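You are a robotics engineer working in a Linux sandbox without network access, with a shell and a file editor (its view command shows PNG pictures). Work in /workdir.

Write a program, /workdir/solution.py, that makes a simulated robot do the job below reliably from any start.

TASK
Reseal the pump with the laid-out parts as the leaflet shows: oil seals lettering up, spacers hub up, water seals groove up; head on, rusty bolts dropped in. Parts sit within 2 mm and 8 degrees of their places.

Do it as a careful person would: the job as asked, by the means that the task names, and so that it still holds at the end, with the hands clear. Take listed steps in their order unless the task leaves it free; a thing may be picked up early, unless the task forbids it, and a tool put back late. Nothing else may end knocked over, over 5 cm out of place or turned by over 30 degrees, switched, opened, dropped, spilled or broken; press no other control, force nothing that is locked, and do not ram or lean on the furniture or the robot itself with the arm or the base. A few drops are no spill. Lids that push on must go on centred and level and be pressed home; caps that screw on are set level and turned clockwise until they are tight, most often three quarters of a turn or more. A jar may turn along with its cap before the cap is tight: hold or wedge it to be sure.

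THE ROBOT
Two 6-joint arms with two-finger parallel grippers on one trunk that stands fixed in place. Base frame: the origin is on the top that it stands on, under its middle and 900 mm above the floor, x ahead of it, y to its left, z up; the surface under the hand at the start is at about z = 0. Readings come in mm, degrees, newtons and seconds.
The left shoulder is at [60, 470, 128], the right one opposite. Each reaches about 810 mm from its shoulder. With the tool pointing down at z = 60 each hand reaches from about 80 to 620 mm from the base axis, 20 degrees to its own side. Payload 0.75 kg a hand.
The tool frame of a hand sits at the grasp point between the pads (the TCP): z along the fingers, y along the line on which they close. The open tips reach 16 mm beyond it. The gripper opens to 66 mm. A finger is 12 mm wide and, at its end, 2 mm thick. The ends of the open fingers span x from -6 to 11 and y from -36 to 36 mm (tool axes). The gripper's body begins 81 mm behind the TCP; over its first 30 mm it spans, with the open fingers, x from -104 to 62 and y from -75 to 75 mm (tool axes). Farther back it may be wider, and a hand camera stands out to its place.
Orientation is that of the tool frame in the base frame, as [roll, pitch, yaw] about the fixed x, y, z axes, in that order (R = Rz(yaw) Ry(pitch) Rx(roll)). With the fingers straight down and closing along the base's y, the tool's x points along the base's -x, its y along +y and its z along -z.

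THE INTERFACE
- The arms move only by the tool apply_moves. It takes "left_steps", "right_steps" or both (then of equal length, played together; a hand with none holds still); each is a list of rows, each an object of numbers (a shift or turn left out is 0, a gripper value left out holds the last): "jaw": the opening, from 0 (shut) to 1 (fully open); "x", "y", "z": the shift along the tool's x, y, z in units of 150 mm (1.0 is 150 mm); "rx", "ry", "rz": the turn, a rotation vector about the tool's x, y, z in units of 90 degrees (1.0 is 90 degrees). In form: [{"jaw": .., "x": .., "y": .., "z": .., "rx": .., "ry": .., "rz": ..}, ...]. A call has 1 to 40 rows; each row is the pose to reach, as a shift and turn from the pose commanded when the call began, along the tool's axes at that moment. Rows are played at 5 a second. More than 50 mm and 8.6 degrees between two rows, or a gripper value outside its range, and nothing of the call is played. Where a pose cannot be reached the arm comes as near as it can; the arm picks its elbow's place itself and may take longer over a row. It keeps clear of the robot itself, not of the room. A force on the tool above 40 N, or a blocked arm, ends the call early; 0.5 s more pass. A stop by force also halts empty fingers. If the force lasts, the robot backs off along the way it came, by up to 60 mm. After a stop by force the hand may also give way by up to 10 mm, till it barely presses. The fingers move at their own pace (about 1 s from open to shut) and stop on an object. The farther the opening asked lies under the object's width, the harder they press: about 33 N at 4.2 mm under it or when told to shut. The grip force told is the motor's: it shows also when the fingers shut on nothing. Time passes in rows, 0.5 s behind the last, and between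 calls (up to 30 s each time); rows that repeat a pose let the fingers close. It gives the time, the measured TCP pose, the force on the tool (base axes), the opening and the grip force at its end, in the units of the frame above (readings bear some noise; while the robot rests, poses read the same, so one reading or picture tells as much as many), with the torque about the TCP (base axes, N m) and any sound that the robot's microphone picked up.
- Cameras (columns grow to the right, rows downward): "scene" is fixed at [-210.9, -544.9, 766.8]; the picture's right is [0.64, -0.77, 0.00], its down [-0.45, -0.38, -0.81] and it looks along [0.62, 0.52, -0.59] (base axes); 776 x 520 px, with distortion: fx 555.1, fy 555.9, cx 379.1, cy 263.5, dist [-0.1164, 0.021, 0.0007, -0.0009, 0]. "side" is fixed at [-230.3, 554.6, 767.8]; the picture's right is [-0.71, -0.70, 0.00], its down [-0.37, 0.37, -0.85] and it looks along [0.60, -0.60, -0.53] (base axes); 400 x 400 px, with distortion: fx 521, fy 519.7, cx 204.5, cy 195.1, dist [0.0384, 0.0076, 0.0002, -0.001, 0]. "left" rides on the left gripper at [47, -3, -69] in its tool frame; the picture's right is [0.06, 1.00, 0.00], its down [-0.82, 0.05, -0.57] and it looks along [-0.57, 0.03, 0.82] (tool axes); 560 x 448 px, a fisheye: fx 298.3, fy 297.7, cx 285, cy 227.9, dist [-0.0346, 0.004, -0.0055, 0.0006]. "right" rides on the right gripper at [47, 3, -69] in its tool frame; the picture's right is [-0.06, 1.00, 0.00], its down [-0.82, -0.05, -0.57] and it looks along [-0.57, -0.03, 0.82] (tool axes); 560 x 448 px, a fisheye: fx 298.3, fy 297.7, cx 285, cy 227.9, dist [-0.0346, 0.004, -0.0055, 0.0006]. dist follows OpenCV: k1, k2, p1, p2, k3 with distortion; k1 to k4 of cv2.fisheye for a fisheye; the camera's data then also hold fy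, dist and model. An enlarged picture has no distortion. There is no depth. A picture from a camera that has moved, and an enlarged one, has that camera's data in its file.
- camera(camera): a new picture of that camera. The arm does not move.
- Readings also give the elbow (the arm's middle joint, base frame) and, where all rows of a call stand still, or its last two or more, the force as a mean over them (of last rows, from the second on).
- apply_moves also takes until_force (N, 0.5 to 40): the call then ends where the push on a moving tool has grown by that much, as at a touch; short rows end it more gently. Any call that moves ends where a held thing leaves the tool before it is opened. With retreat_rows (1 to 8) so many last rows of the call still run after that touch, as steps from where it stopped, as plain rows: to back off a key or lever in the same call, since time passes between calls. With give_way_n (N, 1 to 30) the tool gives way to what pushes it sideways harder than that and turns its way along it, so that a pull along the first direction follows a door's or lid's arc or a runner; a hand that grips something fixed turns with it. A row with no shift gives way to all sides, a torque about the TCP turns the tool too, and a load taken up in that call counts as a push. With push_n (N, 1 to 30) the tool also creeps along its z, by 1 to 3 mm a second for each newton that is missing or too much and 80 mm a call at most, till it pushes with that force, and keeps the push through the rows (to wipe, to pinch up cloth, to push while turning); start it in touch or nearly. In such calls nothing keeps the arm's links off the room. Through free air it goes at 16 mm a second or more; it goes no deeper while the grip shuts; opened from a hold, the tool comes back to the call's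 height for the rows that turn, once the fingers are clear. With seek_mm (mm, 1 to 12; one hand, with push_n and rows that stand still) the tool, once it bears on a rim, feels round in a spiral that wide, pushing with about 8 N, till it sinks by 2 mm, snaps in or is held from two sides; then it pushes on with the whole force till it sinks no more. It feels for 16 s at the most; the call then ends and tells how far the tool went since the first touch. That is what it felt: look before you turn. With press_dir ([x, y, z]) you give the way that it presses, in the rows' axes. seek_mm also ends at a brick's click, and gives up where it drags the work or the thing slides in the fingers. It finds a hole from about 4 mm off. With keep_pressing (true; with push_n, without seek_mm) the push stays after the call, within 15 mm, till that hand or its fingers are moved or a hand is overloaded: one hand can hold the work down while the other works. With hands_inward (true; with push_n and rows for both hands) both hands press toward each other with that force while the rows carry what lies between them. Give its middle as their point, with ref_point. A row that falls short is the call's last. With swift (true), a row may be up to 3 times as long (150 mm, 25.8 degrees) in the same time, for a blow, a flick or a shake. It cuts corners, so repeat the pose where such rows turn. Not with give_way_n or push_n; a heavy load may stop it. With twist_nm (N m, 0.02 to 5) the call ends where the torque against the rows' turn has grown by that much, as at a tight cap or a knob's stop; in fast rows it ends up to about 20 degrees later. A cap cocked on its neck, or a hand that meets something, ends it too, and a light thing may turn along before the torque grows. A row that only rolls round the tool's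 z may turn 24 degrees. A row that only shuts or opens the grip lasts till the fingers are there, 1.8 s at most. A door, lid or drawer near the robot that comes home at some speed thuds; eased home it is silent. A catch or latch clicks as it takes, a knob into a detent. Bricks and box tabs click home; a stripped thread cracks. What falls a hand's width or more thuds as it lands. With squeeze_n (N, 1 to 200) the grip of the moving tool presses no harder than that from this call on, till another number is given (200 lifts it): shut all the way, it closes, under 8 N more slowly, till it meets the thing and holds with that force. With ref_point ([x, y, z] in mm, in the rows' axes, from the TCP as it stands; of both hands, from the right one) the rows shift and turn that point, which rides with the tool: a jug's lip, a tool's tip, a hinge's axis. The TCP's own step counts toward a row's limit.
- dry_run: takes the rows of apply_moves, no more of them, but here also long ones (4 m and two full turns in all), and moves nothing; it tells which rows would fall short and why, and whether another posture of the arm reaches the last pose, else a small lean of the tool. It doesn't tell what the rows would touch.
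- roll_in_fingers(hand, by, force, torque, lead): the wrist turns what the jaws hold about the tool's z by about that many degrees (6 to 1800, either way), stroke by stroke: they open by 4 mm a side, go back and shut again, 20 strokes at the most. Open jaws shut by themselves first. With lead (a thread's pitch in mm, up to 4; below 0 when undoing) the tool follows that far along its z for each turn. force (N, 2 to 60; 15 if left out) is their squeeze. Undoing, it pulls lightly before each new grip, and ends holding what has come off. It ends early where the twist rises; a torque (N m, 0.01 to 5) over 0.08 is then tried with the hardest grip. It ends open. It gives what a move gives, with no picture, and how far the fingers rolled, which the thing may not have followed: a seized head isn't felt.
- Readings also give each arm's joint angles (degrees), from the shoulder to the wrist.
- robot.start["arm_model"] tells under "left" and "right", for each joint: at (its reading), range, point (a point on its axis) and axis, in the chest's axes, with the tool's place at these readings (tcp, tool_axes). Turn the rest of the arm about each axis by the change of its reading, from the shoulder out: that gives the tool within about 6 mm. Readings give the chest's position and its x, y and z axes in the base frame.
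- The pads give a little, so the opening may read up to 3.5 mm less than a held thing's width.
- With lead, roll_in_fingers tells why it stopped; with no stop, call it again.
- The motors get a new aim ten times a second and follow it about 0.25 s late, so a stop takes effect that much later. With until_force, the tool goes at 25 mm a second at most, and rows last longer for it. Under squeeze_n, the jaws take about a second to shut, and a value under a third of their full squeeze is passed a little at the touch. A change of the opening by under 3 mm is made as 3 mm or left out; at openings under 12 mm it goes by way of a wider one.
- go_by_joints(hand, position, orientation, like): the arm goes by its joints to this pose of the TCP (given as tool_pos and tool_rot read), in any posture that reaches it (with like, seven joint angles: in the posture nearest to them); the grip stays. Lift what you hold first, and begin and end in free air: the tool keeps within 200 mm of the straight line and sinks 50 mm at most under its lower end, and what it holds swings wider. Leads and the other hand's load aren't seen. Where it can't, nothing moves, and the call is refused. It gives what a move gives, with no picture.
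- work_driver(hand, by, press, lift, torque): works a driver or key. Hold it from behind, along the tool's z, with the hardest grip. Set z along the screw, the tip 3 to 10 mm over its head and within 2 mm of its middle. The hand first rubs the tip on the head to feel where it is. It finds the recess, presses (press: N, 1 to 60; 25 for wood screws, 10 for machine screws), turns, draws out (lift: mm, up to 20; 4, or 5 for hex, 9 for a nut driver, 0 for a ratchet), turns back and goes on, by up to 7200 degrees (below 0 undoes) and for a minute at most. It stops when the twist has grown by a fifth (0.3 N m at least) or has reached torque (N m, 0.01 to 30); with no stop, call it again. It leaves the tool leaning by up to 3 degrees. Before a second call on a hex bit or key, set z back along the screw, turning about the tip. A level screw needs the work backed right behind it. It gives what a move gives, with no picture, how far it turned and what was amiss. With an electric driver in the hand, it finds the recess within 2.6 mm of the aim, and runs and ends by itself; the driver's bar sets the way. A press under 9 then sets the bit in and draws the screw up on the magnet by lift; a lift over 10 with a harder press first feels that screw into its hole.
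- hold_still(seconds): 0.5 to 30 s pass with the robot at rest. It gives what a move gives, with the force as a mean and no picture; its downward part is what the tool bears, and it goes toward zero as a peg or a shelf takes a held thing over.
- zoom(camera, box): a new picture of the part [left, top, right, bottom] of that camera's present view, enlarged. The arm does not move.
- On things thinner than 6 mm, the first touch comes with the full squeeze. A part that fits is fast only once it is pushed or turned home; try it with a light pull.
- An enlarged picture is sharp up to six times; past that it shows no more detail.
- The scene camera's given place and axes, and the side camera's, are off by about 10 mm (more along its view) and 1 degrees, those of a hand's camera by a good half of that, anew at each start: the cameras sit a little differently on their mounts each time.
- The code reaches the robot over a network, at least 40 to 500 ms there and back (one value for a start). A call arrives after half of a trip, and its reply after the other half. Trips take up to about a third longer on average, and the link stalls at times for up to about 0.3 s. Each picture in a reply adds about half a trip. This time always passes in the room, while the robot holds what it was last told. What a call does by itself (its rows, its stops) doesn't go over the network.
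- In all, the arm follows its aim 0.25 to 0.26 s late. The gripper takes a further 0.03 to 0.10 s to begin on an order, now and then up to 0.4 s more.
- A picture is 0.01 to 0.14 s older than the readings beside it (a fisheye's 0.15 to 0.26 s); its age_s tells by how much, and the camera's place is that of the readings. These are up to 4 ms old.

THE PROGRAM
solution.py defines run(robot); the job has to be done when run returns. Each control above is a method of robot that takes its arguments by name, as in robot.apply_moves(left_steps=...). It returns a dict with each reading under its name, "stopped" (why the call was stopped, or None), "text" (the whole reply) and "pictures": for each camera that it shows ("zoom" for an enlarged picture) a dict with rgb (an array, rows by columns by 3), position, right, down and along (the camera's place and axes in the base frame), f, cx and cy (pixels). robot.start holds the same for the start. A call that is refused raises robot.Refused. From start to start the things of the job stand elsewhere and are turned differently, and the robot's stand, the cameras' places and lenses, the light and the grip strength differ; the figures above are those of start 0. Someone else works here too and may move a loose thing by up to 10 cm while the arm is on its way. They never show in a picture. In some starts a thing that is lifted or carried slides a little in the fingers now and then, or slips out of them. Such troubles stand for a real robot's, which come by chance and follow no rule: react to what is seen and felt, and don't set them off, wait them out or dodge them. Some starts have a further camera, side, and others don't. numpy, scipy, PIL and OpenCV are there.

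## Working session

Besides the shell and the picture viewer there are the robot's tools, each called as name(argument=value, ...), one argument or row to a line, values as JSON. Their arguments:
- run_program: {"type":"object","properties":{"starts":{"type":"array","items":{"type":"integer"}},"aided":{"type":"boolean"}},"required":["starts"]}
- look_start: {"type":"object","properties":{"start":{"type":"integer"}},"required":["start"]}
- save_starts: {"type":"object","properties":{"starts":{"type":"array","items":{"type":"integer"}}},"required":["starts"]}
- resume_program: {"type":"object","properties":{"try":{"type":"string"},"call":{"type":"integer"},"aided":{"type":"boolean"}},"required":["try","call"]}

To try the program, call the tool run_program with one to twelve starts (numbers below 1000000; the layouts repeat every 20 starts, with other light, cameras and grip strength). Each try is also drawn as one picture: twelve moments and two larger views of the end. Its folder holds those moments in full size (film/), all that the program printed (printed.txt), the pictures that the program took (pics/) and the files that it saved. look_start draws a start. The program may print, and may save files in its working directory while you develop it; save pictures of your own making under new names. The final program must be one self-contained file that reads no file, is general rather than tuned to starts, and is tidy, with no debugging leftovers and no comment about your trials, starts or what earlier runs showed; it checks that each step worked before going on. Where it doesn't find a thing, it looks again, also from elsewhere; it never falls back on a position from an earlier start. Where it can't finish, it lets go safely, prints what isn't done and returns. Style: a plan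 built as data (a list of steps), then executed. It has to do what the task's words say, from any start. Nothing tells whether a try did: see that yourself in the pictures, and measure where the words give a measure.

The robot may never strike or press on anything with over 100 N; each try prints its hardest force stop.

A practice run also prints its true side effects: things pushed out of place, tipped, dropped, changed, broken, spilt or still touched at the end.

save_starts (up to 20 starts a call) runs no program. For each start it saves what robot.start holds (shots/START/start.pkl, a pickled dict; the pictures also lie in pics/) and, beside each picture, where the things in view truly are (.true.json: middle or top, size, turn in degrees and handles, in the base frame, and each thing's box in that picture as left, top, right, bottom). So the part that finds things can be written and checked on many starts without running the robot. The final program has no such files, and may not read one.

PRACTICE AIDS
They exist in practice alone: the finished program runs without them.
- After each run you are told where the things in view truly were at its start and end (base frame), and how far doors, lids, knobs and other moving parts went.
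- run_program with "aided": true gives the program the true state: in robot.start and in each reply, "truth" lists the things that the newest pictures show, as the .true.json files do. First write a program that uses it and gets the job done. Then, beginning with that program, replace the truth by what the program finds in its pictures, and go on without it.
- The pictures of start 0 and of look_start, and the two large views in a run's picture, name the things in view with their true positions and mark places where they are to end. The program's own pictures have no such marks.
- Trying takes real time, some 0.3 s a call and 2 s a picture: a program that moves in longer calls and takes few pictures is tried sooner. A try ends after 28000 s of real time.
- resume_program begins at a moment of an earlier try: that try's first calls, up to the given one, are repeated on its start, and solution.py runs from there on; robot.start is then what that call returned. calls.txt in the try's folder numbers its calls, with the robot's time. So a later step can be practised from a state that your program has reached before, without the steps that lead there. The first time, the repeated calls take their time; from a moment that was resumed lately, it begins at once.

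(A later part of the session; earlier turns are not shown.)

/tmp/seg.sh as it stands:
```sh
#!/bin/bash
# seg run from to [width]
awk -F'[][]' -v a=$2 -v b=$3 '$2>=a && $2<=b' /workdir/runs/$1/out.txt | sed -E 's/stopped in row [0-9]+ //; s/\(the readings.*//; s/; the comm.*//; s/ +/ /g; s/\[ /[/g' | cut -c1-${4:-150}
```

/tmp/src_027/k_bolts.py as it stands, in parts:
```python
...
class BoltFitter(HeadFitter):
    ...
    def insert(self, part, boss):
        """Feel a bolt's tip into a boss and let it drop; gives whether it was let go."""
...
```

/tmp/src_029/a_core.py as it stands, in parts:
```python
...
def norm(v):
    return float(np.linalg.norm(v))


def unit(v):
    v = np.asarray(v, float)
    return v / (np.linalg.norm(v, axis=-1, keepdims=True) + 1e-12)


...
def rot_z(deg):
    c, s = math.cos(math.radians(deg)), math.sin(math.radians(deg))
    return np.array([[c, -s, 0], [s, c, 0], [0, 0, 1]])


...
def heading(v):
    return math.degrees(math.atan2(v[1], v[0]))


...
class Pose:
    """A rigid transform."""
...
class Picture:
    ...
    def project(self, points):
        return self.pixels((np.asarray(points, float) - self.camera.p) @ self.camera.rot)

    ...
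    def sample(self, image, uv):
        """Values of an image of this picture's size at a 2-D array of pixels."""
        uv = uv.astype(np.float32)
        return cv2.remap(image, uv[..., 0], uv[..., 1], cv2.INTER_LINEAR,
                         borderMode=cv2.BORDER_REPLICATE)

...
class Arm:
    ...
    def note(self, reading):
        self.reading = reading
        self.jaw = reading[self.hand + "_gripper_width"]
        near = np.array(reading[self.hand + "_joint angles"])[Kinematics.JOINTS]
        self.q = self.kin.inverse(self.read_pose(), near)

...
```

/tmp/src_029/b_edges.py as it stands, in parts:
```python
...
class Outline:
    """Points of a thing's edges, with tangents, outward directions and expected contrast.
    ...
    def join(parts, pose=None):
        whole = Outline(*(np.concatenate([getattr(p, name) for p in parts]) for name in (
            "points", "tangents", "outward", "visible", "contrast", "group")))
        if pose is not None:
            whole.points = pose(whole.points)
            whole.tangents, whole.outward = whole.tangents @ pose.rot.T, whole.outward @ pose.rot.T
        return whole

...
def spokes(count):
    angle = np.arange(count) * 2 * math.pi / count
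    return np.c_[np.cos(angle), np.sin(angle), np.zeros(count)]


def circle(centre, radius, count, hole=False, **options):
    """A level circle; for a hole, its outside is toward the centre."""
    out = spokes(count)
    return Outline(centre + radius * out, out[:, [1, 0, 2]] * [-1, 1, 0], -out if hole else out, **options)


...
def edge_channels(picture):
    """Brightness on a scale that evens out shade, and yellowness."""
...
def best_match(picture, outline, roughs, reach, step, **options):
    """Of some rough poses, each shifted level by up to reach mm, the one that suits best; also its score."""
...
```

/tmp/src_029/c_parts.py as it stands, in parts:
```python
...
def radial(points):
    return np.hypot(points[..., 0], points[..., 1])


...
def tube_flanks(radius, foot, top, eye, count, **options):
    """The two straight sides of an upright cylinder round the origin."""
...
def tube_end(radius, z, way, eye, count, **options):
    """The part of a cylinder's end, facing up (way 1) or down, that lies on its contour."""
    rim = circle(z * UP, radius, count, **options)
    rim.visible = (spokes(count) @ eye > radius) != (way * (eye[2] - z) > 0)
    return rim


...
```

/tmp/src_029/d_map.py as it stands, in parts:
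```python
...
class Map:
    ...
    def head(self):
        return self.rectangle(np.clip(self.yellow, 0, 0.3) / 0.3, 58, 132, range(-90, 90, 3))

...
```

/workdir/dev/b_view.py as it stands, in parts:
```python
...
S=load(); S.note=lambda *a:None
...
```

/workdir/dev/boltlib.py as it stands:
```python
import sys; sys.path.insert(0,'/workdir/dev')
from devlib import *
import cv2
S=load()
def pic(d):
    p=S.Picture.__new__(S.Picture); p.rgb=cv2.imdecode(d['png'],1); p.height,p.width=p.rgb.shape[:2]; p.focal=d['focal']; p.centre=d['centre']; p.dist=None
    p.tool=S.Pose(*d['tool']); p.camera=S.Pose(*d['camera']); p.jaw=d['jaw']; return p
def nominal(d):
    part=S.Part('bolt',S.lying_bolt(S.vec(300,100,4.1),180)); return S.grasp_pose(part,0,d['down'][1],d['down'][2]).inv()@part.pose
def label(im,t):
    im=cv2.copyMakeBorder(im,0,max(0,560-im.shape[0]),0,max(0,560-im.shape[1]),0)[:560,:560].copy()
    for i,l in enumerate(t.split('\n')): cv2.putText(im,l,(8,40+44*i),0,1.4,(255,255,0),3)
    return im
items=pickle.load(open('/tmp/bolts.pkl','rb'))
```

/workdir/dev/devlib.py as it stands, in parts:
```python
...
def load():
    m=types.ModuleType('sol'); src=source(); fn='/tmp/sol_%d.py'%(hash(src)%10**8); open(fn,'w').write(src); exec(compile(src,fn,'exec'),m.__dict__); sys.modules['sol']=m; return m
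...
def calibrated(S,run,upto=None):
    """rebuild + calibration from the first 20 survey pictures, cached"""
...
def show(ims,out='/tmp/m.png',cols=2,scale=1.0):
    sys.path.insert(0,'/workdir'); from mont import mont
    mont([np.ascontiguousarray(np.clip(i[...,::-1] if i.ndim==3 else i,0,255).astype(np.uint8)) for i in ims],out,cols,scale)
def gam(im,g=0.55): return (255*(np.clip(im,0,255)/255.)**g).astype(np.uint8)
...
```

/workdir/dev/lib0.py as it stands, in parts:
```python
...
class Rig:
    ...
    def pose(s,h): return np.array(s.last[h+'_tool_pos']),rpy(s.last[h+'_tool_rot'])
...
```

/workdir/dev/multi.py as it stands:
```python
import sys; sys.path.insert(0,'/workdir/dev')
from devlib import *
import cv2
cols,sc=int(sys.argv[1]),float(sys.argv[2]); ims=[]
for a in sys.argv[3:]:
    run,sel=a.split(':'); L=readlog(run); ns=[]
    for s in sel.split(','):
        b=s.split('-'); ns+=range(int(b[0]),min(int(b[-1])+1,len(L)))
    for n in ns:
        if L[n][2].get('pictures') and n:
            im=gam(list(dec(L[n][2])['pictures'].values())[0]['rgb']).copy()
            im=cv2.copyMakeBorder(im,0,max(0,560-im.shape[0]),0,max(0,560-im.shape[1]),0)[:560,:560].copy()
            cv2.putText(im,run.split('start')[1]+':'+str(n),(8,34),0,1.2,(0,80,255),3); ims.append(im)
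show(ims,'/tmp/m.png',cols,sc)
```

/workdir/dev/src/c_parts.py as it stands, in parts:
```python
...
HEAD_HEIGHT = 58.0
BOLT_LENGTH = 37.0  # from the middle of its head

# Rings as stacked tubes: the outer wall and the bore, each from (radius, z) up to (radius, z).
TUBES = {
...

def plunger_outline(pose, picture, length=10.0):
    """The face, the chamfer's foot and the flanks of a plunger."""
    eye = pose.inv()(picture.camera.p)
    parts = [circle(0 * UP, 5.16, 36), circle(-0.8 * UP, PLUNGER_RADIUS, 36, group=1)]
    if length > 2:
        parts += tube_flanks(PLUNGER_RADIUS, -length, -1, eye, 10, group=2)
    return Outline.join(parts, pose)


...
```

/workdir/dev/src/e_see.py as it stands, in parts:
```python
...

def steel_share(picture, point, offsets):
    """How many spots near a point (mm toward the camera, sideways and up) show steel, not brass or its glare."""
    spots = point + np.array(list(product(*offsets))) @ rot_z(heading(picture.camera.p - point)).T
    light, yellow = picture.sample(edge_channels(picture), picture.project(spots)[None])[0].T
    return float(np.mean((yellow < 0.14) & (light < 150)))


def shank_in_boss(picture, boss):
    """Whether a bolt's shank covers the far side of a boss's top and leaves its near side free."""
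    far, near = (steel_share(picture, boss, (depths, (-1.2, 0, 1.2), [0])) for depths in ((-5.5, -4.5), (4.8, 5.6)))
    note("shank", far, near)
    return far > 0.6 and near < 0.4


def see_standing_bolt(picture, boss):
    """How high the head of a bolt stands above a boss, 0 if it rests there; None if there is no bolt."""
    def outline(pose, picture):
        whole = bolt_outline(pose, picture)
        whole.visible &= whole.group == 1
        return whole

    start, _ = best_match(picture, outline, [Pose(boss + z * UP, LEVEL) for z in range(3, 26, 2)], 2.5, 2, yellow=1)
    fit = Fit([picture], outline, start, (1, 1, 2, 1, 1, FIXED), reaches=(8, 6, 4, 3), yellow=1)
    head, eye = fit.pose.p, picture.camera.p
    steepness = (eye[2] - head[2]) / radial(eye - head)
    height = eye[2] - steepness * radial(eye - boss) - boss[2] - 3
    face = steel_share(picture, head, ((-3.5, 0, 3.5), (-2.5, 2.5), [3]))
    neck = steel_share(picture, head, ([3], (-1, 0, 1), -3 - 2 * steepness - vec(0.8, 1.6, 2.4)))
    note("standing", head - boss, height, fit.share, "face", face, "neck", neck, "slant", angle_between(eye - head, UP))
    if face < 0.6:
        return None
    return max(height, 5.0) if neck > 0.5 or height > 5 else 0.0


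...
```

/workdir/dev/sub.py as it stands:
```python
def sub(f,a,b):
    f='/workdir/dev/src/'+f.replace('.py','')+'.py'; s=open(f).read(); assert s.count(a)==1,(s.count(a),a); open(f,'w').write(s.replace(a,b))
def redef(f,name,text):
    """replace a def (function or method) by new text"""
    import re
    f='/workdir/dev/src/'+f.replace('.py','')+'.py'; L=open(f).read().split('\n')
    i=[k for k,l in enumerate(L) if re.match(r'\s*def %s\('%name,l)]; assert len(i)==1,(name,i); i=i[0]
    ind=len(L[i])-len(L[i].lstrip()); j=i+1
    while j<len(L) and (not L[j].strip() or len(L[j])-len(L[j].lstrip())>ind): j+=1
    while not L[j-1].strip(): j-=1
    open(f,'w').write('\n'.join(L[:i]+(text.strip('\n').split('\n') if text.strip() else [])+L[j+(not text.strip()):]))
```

```bash
cd /workdir; python dev/multi.py 3 0.7 029_start35:169 029_start39:165 029_start53:171 029_start56:219 029_start38:84,97 && echo ok; for a in "35 160 175" "39 158 175" "53 165 178" "56 190 226" "38 80 100"; do set -- $a; echo == $1; /tmp/seg.sh 029_start$1 $2 $3 130; done
```

```text
ok
== 35
[162] hold scuffed spacer [3.62 0.5 19.48] [-0.22 0.04 0.36] 1.30 0.82 jaw 17.60
[162] hooked [-0.07 -0.34 -8.26] [0.28 -0.49 -8.56] 1.39 [1.60 -0.70 4.90]
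[163] seat [0.31 -0.56 -0.84] [1.50 0.20 6.90]
[167] RESULT scuffed spacer 0 [-0.12 -0.62 -0.86] tilt 0.63 -101 0.83
[167] === STEP clean spacer on plunger 2 t 334 real 627 cpu 30
[169] relocate clean spacer [288.86 -78.82 1.21] [0.86 -0.82 1.21] 1.27 0.43
[169] LOST the clean spacer is not where it lay
== 39
[158] hold scuffed spacer [4.46 0.41 20.56] [-0.09 0.01 0.08] 0.66 0.75 jaw 17.20
[158] hooked [0.22 0.36 -8.26] [0.1 -0.01 -8.18] 0.60 [2.10 -1.10 4.60]
[159] seat [0.19 -0.31 -0.19] [2.50 -2.00 8.60]
[163] RESULT scuffed spacer 0 [-0.05 -0.37 -0.38] tilt 0.25 -156 0.83
[163] === STEP clean spacer on plunger 2 t 378 real 718 cpu 30
[165] relocate clean spacer [273.19 -54.34 1.93] [2.19 -0.34 1.93] 0.71 0.53
[168] down [0.99 -0.71 -0.38] left -40 -10 0
[170] flange [1.77 -0.33 4.31]
[173] not held clean spacer 0.00
== 53
[165] seat [-0.39 -0.88 -0.34] [1.20 -1.00 8.70]
[169] RESULT scuffed spacer 0 [-0.97 -0.49 0.35] tilt 0.03 -75 0.84
[169] === STEP clean spacer on plunger 2 t 335 real 670 cpu 31
[171] relocate clean spacer [272.84 1.36 1.34] [-0.16 0.36 1.34] 5.87 0.83
[174] down [1.58 -1.62 0.76] left -70 0 0
[177] hold clean spacer [3.89 0.47 19.73] [-0.91 -0.03 -0.01] 3.15 0.80 jaw 17.70
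== 56
[190] relocate clean spacer [421.99 74.01 1.65] [0.99 -1.99 1.65] 0.41 0.88
[193] down [1.08 -1.01 -0.18] left -40 0 0
[195] STOPPED (left hand): the held thing left the tool
[196] not held clean spacer 0.00
[201] relocate clean spacer [419.25 70.77 1.93] [-2.74 -3.24 0.28] 0.18 0.89
[203] down [-0.59 -0.27 -0.3 ] left -130 0 0
[206] hold clean spacer [3.63 0.53 19.46] [0.04 0.03 0.02] 0.17 0.76 jaw 17.70
[208] hold clean spacer [3.53 0.52 19.7 ] [-0.1 -0.01 0.25] 0.37 0.79 jaw 17.70
[208] plunger 1 [0.05 -0.51 15.11] 0.99
[211] hold clean spacer [3.57 0.5 19.52] [0.05 -0.02 -0.18] 0.24 0.71 jaw 17.70
[211] hooked [0.68 -1. -7.76] [0.7 -0.85 -7.56] 0.24 [1.80 -1.20 5.50]
[212] seat [0.44 -1.06 -0.17] [-0.70 1.30 9.10]
[216] RESULT clean spacer 1 [0.62 -1. -0.52] tilt 0.34 -80 0.86
[216] === STEP clean spacer on plunger 3 t 418 real 777 cpu 35
[219] relocate clean spacer [341.94 -68.57 3.26] [0.94 0.43 3.26] 6.29 0.85
[223] down [1.41 0.23 -0.17] right 20 0 0
[226] hold clean spacer [5.02 0.29 20.05] [0.22 -0.21 -0.37] 1.01 0.78 jaw 17.70
== 38
[82] RESULT oil seal 0 [0.41 0.65 -1.39] tilt 2.59 -87 0.85
[82] === STEP oil seal on plunger 2 t 181 real 372 cpu 24
[84] relocate oil seal [452.6 -2.42 1.37] [-3.84 -6.66 0.2 ] 5.17 0.48
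[89] down [1.35 -0.83 4.99] left -100 -40 0
[91] not held oil seal 0.00
[97] relocate oil seal [458.86 -10.89 0.98] [6.26 -8.46 -0.39] 16.14 0.29
[97] LOST the oil seal is not where it lay
```

View /tmp/m.png

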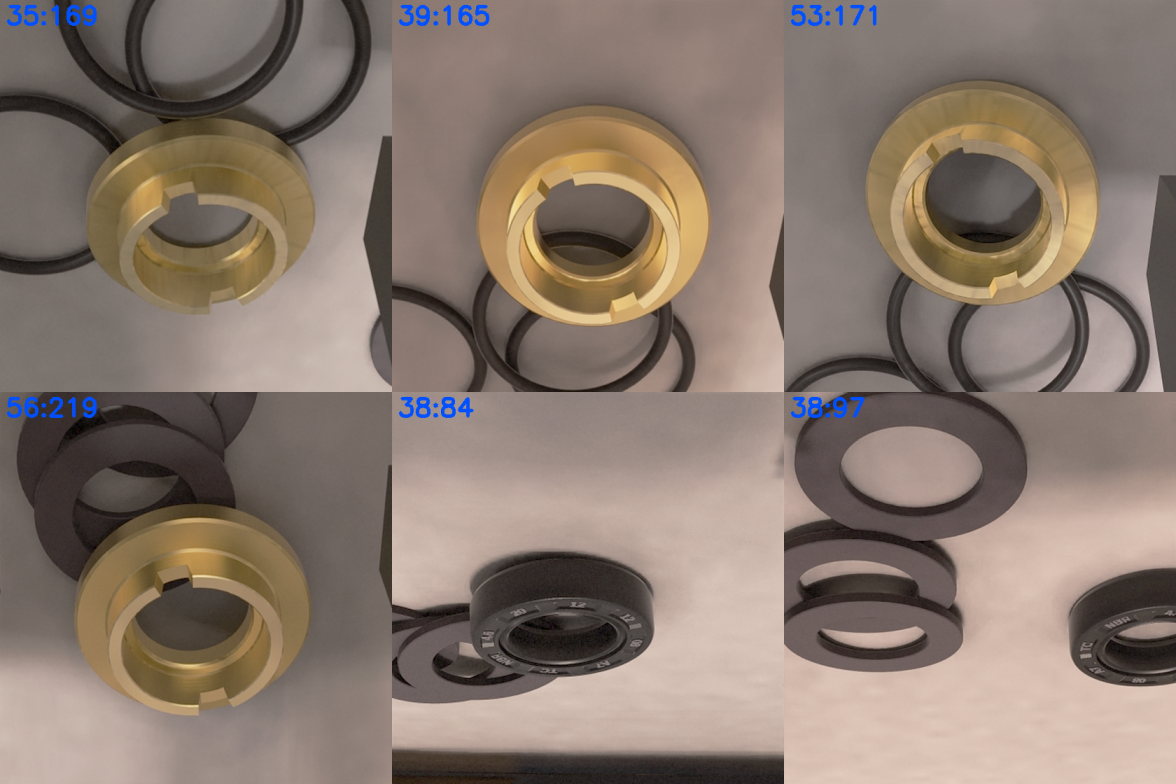

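```bash
cd /workdir; python - <<'E'
import re,glob,numpy as np
num=lambda s:[float(x) for x in re.findall(r'-?\d+\.?\d*',s)]
for f in sorted(glob.glob('runs/029_*/out.txt')):
    row=[]; d=None
    for l in open(f):
        if '] relocate' in l: rel=l
        if '] down' in l and 'bolt' in rel and '-35 0' in l: d=(num(rel)[3],num(rel)[-1],num(l)[3])
        if '] hold bolt' in l and d: row.append('z%.1f s%.2f dz%.1f h%.1f'%(*d,num(l)[3])); d=None
    if row: print(f[14:16],' | '.join(row))
E
grep -E "\] standing" runs/029_start34/out.txt | sed -E 's/ +/ /g' | sed -n 1,14p; python dev/multi.py 4 0.6 029_start34:665,734,760,784,855,924 029_start30:711,739 && echo ok
```

```text
30 z5.4 s0.69 dz1.1 h13.5 | z5.4 s0.69 dz0.8 h11.9 | z5.4 s0.70 dz1.1 h13.8 | z5.4 s0.72 dz1.5 h13.1 | z5.6 s0.62 dz1.2 h13.3
31 z4.5 s0.67 dz0.5 h12.6 | z4.4 s0.69 dz0.5 h12.5 | z4.3 s0.67 dz0.3 h13.0 | z4.2 s0.68 dz0.4 h12.0 | z4.8 s0.65 dz0.3 h12.4
32 z8.1 s0.68 dz-1.0 h11.4 | z5.3 s0.54 dz2.1 h13.4 | z7.3 s0.62 dz1.0 h12.5 | z7.5 s0.70 dz0.9 h12.3 | z7.8 s0.70 dz-0.5 h12.5 | z5.0 s0.45 dz3.4 h16.0 | z7.4 s0.66 dz0.2 h12.5
34 z5.4 s0.60 dz1.2 h13.4 | z6.0 s0.70 dz0.7 h12.6 | z5.9 s0.68 dz0.5 h12.2 | z6.2 s0.68 dz0.1 h12.8 | z6.7 s0.68 dz0.4 h13.5 | z6.5 s0.72 dz0.6 h12.8
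37 z5.2 s0.53 dz2.1 h13.6 | z5.6 s0.67 dz1.0 h11.9 | z6.4 s0.66 dz0.8 h13.4
38 z5.3 s0.52 dz1.8 h14.2 | z5.5 s0.57 dz2.4 h11.2 | z8.5 s0.71 dz-0.4 h12.6
39 z7.5 s0.69 dz-0.3 h11.7 | z7.7 s0.67 dz0.3 h11.8 | z5.1 s0.58 dz2.6 h13.7 | z7.2 s0.69 dz0.4 h12.1 | z8.0 s0.71 dz0.2 h12.0
53 z4.5 s0.68 dz1.0 h12.9 | z5.0 s0.69 dz0.8 h13.0 | z4.2 s0.67 dz1.8 h12.6 | z4.8 s0.67 dz0.6 h13.0 | z4.4 s0.68 dz1.0 h13.2
[551] standing [ 0.45 -0.47 10.99] 8.84 0.92 face 1.00 neck 0.56 slant 36.95
[587] standing [ 0.58 1.33 11.3 ] 10.28 0.83 face 1.00 neck 1.00 slant 36.14
[665] standing [ 1.01 -3.11 2.77] -3.28 0.38 face 0.67 neck 0.00 slant 35.02
[703] standing [1.65 2.36 9.04] 9.92 0.68 face 1.00 neck 0.56 slant 36.02
[706] standing [ 0.07 -0.29 11.07] 8.38 0.94 face 1.00 neck 0.67 slant 37.36
[709] standing [1.49 2.51 9.23] 10.24 0.63 face 1.00 neck 1.00 slant 36.04
[711] standing [ 0.92 -2.8 3.28] -2.55 0.46 face 0.50 neck 0.00 slant 34.41
[713] standing [ 0.55 1.11 11.07] 9.70 0.89 face 1.00 neck 0.44 slant 35.59
[714] standing [1.48 2.15 9.22] 9.79 0.73 face 1.00 neck 0.56 slant 35.61
[730] standing [ 0.78 -0.88 11.15] 9.69 0.92 face 1.00 neck 0.33 slant 36.83
[733] standing [ 0.15 2.1 11.13] 10.67 0.81 face 1.00 neck 1.00 slant 36.63
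[735] standing [ 1.26 -2.73 3.07] -2.39 0.47 face 0.67 neck 0.00 slant 34.40
[737] standing [ 0.02 1.71 10.97] 9.67 0.95 face 1.00 neck 0.56 slant 35.34
[738] standing [ 0.05 1.69 11.04] 9.74 0.95 face 1.00 neck 0.56 slant 35.34
ok
```

View /tmp/m.png

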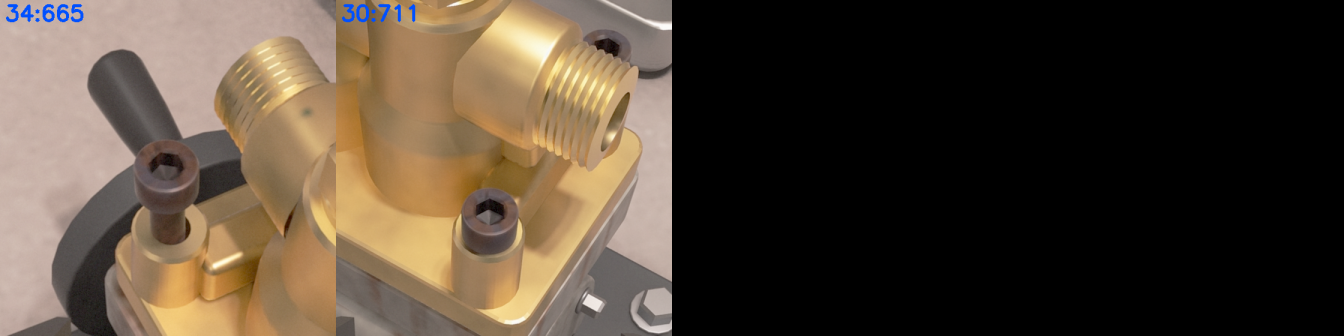

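```bash
cd /workdir; python - <<'E'
import re,glob,numpy as np
num=lambda s:[float(x) for x in re.findall(r'-?\d+\.?\d*',s)]
R=[]
for f in sorted(glob.glob('runs/02[89]_*/out.txt')):
    for l in open(f):
        if '] standing' in l:
            v=num(l); R.append((f[14:16],*v))
low=[r for r in R if r[5]<5]
print(len(R),len(low))
for r in sorted(low,key=lambda r:r[6])[:32]: print(r)
print(np.percentile([r[5] for r in low if r[6]>.6],(0,5,50,95,100)))
print(sorted([r for r in R if r[5]>=5],key=lambda r:r[5])[:6])
E
```

```text
255 93
('31', 582.0, 0.08, -2.87, 3.0, -3.45, 0.34, 0.67, 0.0, 34.93)
('34', 665.0, 1.01, -3.11, 2.77, -3.28, 0.38, 0.67, 0.0, 35.02)
('34', 810.0, 0.53, -2.35, 2.84, -2.6, 0.42, 0.5, 0.0, 34.88)
('34', 761.0, -0.49, -3.03, 2.89, -4.16, 0.44, 0.5, 0.0, 35.13)
('34', 785.0, 1.04, -3.0, 2.91, -2.95, 0.44, 0.5, 0.0, 35.06)
('39', 708.0, 0.55, -2.27, 4.9, -0.02, 0.44, 0.67, 0.0, 37.09)
('31', 628.0, -0.93, -2.79, 3.13, -3.83, 0.45, 0.67, 0.0, 35.96)
('34', 833.0, -1.83, -1.48, 2.84, -3.29, 0.45, 0.5, 0.0, 35.03)
('34', 879.0, 1.11, -2.86, 2.87, -2.79, 0.45, 0.5, 0.0, 35.07)
('39', 751.0, 1.06, -2.09, 5.03, 0.72, 0.45, 0.67, 0.0, 37.72)
('34', 711.0, 0.92, -2.8, 3.28, -2.55, 0.46, 0.5, 0.0, 34.41)
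('34', 735.0, 1.26, -2.73, 3.07, -2.39, 0.47, 0.67, 0.0, 34.4)
('34', 951.0, 0.25, -2.74, 3.0, -3.21, 0.48, 0.5, 0.0, 34.79)
('31', 633.0, -0.82, -2.83, 2.88, -4.09, 0.49, 0.67, 0.0, 35.64)
('34', 974.0, 1.55, -2.41, 3.3, -1.41, 0.49, 0.5, 0.0, 35.28)
('24', 276.0, -2.4, 0.16, 4.94, 0.52, 0.66, 1.0, 0.0, 31.57)
('24', 271.0, -2.02, 0.92, 3.18, 0.14, 0.7, 1.0, 0.0, 31.46)
('31', 660.0, -2.83, -0.01, 3.23, -1.58, 0.7, 1.0, 0.0, 37.37)
('31', 686.0, -2.33, -0.87, 3.24, -2.31, 0.73, 1.0, 0.0, 36.89)
('39', 780.0, -1.1, 1.16, 3.28, 0.66, 0.75, 1.0, 0.0, 36.49)
('38', 946.0, -1.51, 3.6, 11.11, 4.82, 0.78, 1.0, 0.11, 36.64)
('32', 935.0, -2.43, 0.86, 3.01, -0.96, 0.83, 1.0, 0.0, 34.23)
('53', 634.0, -0.12, 2.06, 2.74, -3.63, 0.83, 1.0, 0.0, 31.42)
('39', 775.0, -2.06, 0.17, 4.97, 0.58, 0.85, 1.0, 0.0, 37.99)
('53', 649.0, -0.16, 1.67, 2.66, -3.05, 0.85, 1.0, 0.0, 31.66)
('31', 684.0, -2.73, -1.25, 3.0, -3.35, 0.86, 1.0, 0.0, 35.7)
('32', 908.0, -1.43, 0.2, 3.1, -0.87, 0.86, 1.0, 0.0, 33.94)
('32', 927.0, -1.68, 1.91, 4.9, -1.65, 0.86, 1.0, 0.0, 33.99)
('39', 773.0, -1.38, 1.42, 2.98, 0.51, 0.86, 1.0, 0.0, 40.01)
('53', 637.0, -2.09, 1.74, 2.73, 1.75, 0.86, 1.0, 0.0, 33.69)
('53', 641.0, -3.09, 0.1, 6.95, 0.94, 0.86, 1.0, 0.0, 32.37)
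('53', 642.0, -3.08, 0.08, 6.94, 0.92, 0.86, 1.0, 0.0, 32.37)
[-3.83  -3.573 -0.815  1.753  4.82 ]
[('34', 851.0, -1.87, 0.88, 11.03, 5.28, 0.92, 1.0, 0.44, 36.4), ('34', 756.0, -2.22, 0.38, 10.99, 5.32, 0.94, 1.0, 0.44, 36.46), ('34', 897.0, -1.58, 0.44, 11.15, 6.07, 0.94, 1.0, 0.33, 36.11), ('34', 946.0, -1.24, 0.18, 11.12, 6.66, 0.94, 1.0, 0.44, 36.72), ('38', 982.0, -0.32, -0.8, 11.01, 6.86, 0.94, 1.0, 0.78, 35.47), ('38', 927.0, -1.2, -0.63, 8.8, 7.32, 0.68, 1.0, 0.44, 37.63)]
```

```bash
cd /workdir/dev; cat > b_stand.py <<'E'
from b_view import *
import multiprocessing as mp
def job(run):
    L,arms,P=calibrated(S,run); P={p.n:p for p in P}; out=[]; bosses={}
    for l in open(f'/workdir/runs/{run}/out.txt'):
        if not l.startswith('['): continue
        v=num(l); n=int(v[0])
        if '] head [' in l: head=S.Pose(v[1:4],S.rot_z(v[7])); bosses={}
        if '] boss ' in l: b=bosses.setdefault(int(v[1]),head(S.HOLES[int(v[1])]+24*S.UP)); b+=np.array(v[2:5])*(v[5]>.6)
        if '] standing' in l and bosses:
            p=P[n]; i=min(bosses,key=lambda i:S.norm(p.project(bosses[i]+12*S.UP)-(p.width/2,p.height/2)))
            out.append(dict(run=run,n=n,index=i,boss=bosses[i].copy(),old=v[1:],png=cv2.imencode('.png',p.rgb)[1],focal=p.focal,centre=p.centre,tool=(p.tool.p,p.tool.rot),camera=(p.camera.p,p.camera.rot),jaw=p.jaw))
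    return out
if __name__=='__main__':
    R=sum(mp.Pool(6).map(job,['029_start%d'%s for s in (30,31,32,34,37,38,39,53)]),[]); pickle.dump(R,open('/tmp/stand.pkl','wb')); print(len(R))
E
python b_stand.py; nproc
cat > /tmp/st.py <<'E'
import sys; sys.path.insert(0,'/workdir/dev')
from boltlib import *
from sol import *
import multiprocessing as mp
R=pickle.load(open('/tmp/stand.pkl','rb'))
def outline(height,pose,picture):
    eye=pose.inv()(picture.camera.p)
    rim=circle(-0.5*UP,6.5,48,group=5); rim.visible=spokes(48)@eye>0.2*radial(eye)
    top=circle(0*UP,BOSS_RADIUS,48,group=5); top.visible=rim.visible.copy()
    parts=[top]+tube_flanks(6.5,-9,-1,eye,6,group=5)
    if height is None: return Outline.join(parts+[circle(0*UP,BOSS_BORE,36,contrast=1),circle(0*UP,BOSS_RADIUS,24)],pose)
    parts+=tube_flanks(5.0,height+0.2,height+5.5,eye,6,contrast=1)+[tube_end(4.7,height+5.95,1,eye,32,contrast=1),tube_end(4.95,height,-1,eye,32,contrast=1)]
    if height:
        parts[-1].visible&=np.abs(parts[-1].points@np.cross(UP,unit(eye*[1,1,0])))>3.4
        parts+=tube_flanks(3.0,1,height-5,eye,6,contrast=1)+[tube_end(BOSS_BORE,0,-1,eye,24,contrast=1)]
    return Outline.join(parts,pose)
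def job(d):
    p=pic(d); res=[]
    for h in (0,10,None):
        o=partial(outline,h)
        st,sc=best_match(p,o,[Pose(d['boss'],LEVEL)],4,2,yellow=1)
        fit=Fit([p],o,st,(1,1,1,1,1,FIXED),reaches=(8,6,4,3),yellow=1,least=0.04)
        res.append((sc,fit.share))
    return res
if __name__=='__main__':
    res=mp.Pool(6).map(job,R); pickle.dump(res,open('/tmp/stand_res.pkl','wb'))
    rows=[]
    for d,r in zip(R,res):
        r=np.array(r); down=d['old'][3]<3.3 and d['old'][4]>.58
        rows.append((down,r[0,0]-r[1,0],r[0,1]-r[1,1],d['run'][-2:],d['n'],d['index'],r.T))
    for want in (True,False):
        X=[r for r in rows if r[0]==want]; X.sort(key=lambda r:r[1]*(1 if want else -1)); print(want,len(X),np.percentile([x[1] for x in X],(0,5,50,95,100)),np.percentile([x[2] for x in X],(0,5,50,95,100)))
        for x in X[:6]: print(x[3:6],x[6][0],x[6][1])
    print('empty margin',np.percentile([max(r[6][0][:2])-r[6][0][2] for r in rows],(0,5,50)),np.percentile([max(r[6][1][:2])-r[6][1][2] for r in rows],(0,5,50)))
E
python /tmp/st.py
```

```text
238
2
True 69 [0.26 0.3  0.52 0.62 0.63] [0.13 0.19 0.34 0.5  0.59]
('31', 686, 3) [0.53 0.27 0.59] [0.56 0.38 0.45]
('39', 775, 3) [0.53 0.24 0.55] [0.59 0.38 0.46]
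('31', 660, 3) [0.57 0.27 0.58] [0.59 0.28 0.45]
('53', 644, 3) [0.62 0.31 0.58] [0.68 0.34 0.44]
('39', 780, 3) [0.55 0.24 0.57] [0.45 0.29 0.51]
('53', 639, 3) [0.6  0.29 0.57] [0.68 0.33 0.46]
False 169 [-0.63 -0.53 -0.34 -0.18  0.15] [-0.68 -0.47 -0.26 -0.08  0.04]
('38', 946, 1) [0.49 0.34 0.45] [0.37 0.41 0.45]
('34', 851, 1) [0.51 0.59 0.62] [0.45 0.73 0.73]
('39', 708, 3) [0.27 0.41 0.64] [0.43 0.48 0.76]
('31', 628, 3) [0.3  0.45 0.62] [0.47 0.62 0.74]
('34', 761, 3) [0.27 0.43 0.61] [0.49 0.6  0.79]
('53', 615, 3) [0.23 0.4  0.58] [0.46 0.41 0.73]
empty margin [-0.23 -0.17  0.07] [-0.33 -0.19  0.02]
```

```bash
cd /workdir; cat > /tmp/e.py <<'E'
import sys; sys.path.insert(0,'/workdir/dev')
from sub import *
redef('e_see','steel_share','''
def steel_share(picture, point, offsets, dark=0):
    """How many spots near a point (mm toward the camera, sideways and up) show steel, not brass or its glare."""
    spots = point + np.array(list(product(*offsets))) @ rot_z(heading(picture.camera.p - point)).T
    light, yellow = picture.sample(edge_channels(picture), picture.project(spots)[None])[0].T
    return float(np.mean((yellow < 0.14) & (light < 150) | (light < dark)))


def covers_far_side(picture, boss):
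    """Whether a bolt hides the far side of a boss's top; in the shade it mirrors the brass."""
    return steel_share(picture, boss, ((-5.5, -4.5), (-1.2, 0, 1.2), [0]), 45) > 0.6
''')
redef('e_see','shank_in_boss','''
def shank_in_boss(picture, boss):
    """Whether a bolt's shank covers the far side of a boss's top and leaves its near side free."""
    note("shank", covers_far_side(picture, boss), steel_share(picture, boss, ((4.8, 5.6), (-1.2, 0, 1.2), [0])))
    return covers_far_side(picture, boss) and steel_share(picture, boss, ((4.8, 5.6), (-1.2, 0, 1.2), [0])) < 0.4
''')
redef('e_see','see_standing_bolt','''
def see_dropped_bolt(picture, boss):
    """Whether a boss is "empty", or its bolt is "standing" on the pump's top or is "down"."""
    (down, lead), (standing, rival) = (
        best_match(picture, partial(filled_boss_outline, height), [Pose(boss, LEVEL)], 4, 2, yellow=1)
        for height in (0, STANDING_HEIGHT))
    note("standing", lead, rival)
    if not covers_far_side(picture, (down if lead > rival else standing).p):
        return "empty"
    return "down" if lead > rival + 0.18 else "standing"
''')
sub('c_parts','''def plunger_outline(''','''def filled_boss_outline(height, pose, picture):
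    """The near side of a boss, and a bolt in it whose head is at this height above it."""
    eye = pose.inv()(picture.camera.p)
    rim, neck = circle(0 * UP, BOSS_RADIUS, 48), tube_end(4.95, height, -1, eye, 32, contrast=1)
    rim.visible = spokes(48) @ eye > 0.2 * radial(eye)
    parts = ([rim, neck, tube_end(4.7, height + 5.95, 1, eye, 32, contrast=1)] + tube_flanks(6.5, -9, -1, eye, 6)
             + tube_flanks(5.0, height + 0.2, height + 5.5, eye, 6, contrast=1))
    if height:
        neck.visible &= np.abs(neck.points @ np.cross(UP, unit(eye * [1, 1, 0]))) > 3.4
        parts += tube_flanks(3.0, 1, height - 5, eye, 6, contrast=1) + [tube_end(BOSS_BORE, 0, -1, eye, 24, contrast=1)]
    return Outline.join(parts, pose)


def plunger_outline(''')
sub('c_parts','''BOLT_LENGTH = 37.0  # from the middle of its head
''','''BOLT_LENGTH = 37.0  # from the middle of its head
STANDING_HEIGHT = 10.0  # of a bolt's head above its boss when its tip is on the pump's top
''')
E
python /tmp/e.py; cat > /tmp/st.py <<'E'
import sys; sys.path.insert(0,'/workdir/dev')
from boltlib import *
from sol import *
import collections
S.note=lambda *a:None
R=pickle.load(open('/tmp/stand.pkl','rb')); C=collections.Counter(); ims=[]
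for d in R:
    p=pic(d); r=see_dropped_bolt(p,d['boss']); down=d['old'][3]<3.3 and d['old'][4]>.58; C[down,r]+=1
    if r=='empty' or d['n']==946 and '38' in d['run']: print(d['run'],d['n'],r); ims.append(label(gam(p.rgb),r))
print(C); show(ims[:8],'/tmp/m.png',4,0.6)
E
python /tmp/st.py
```

```text
029_start38 946 standing
Counter({(False, 'standing'): 169, (True, 'down'): 69})
```

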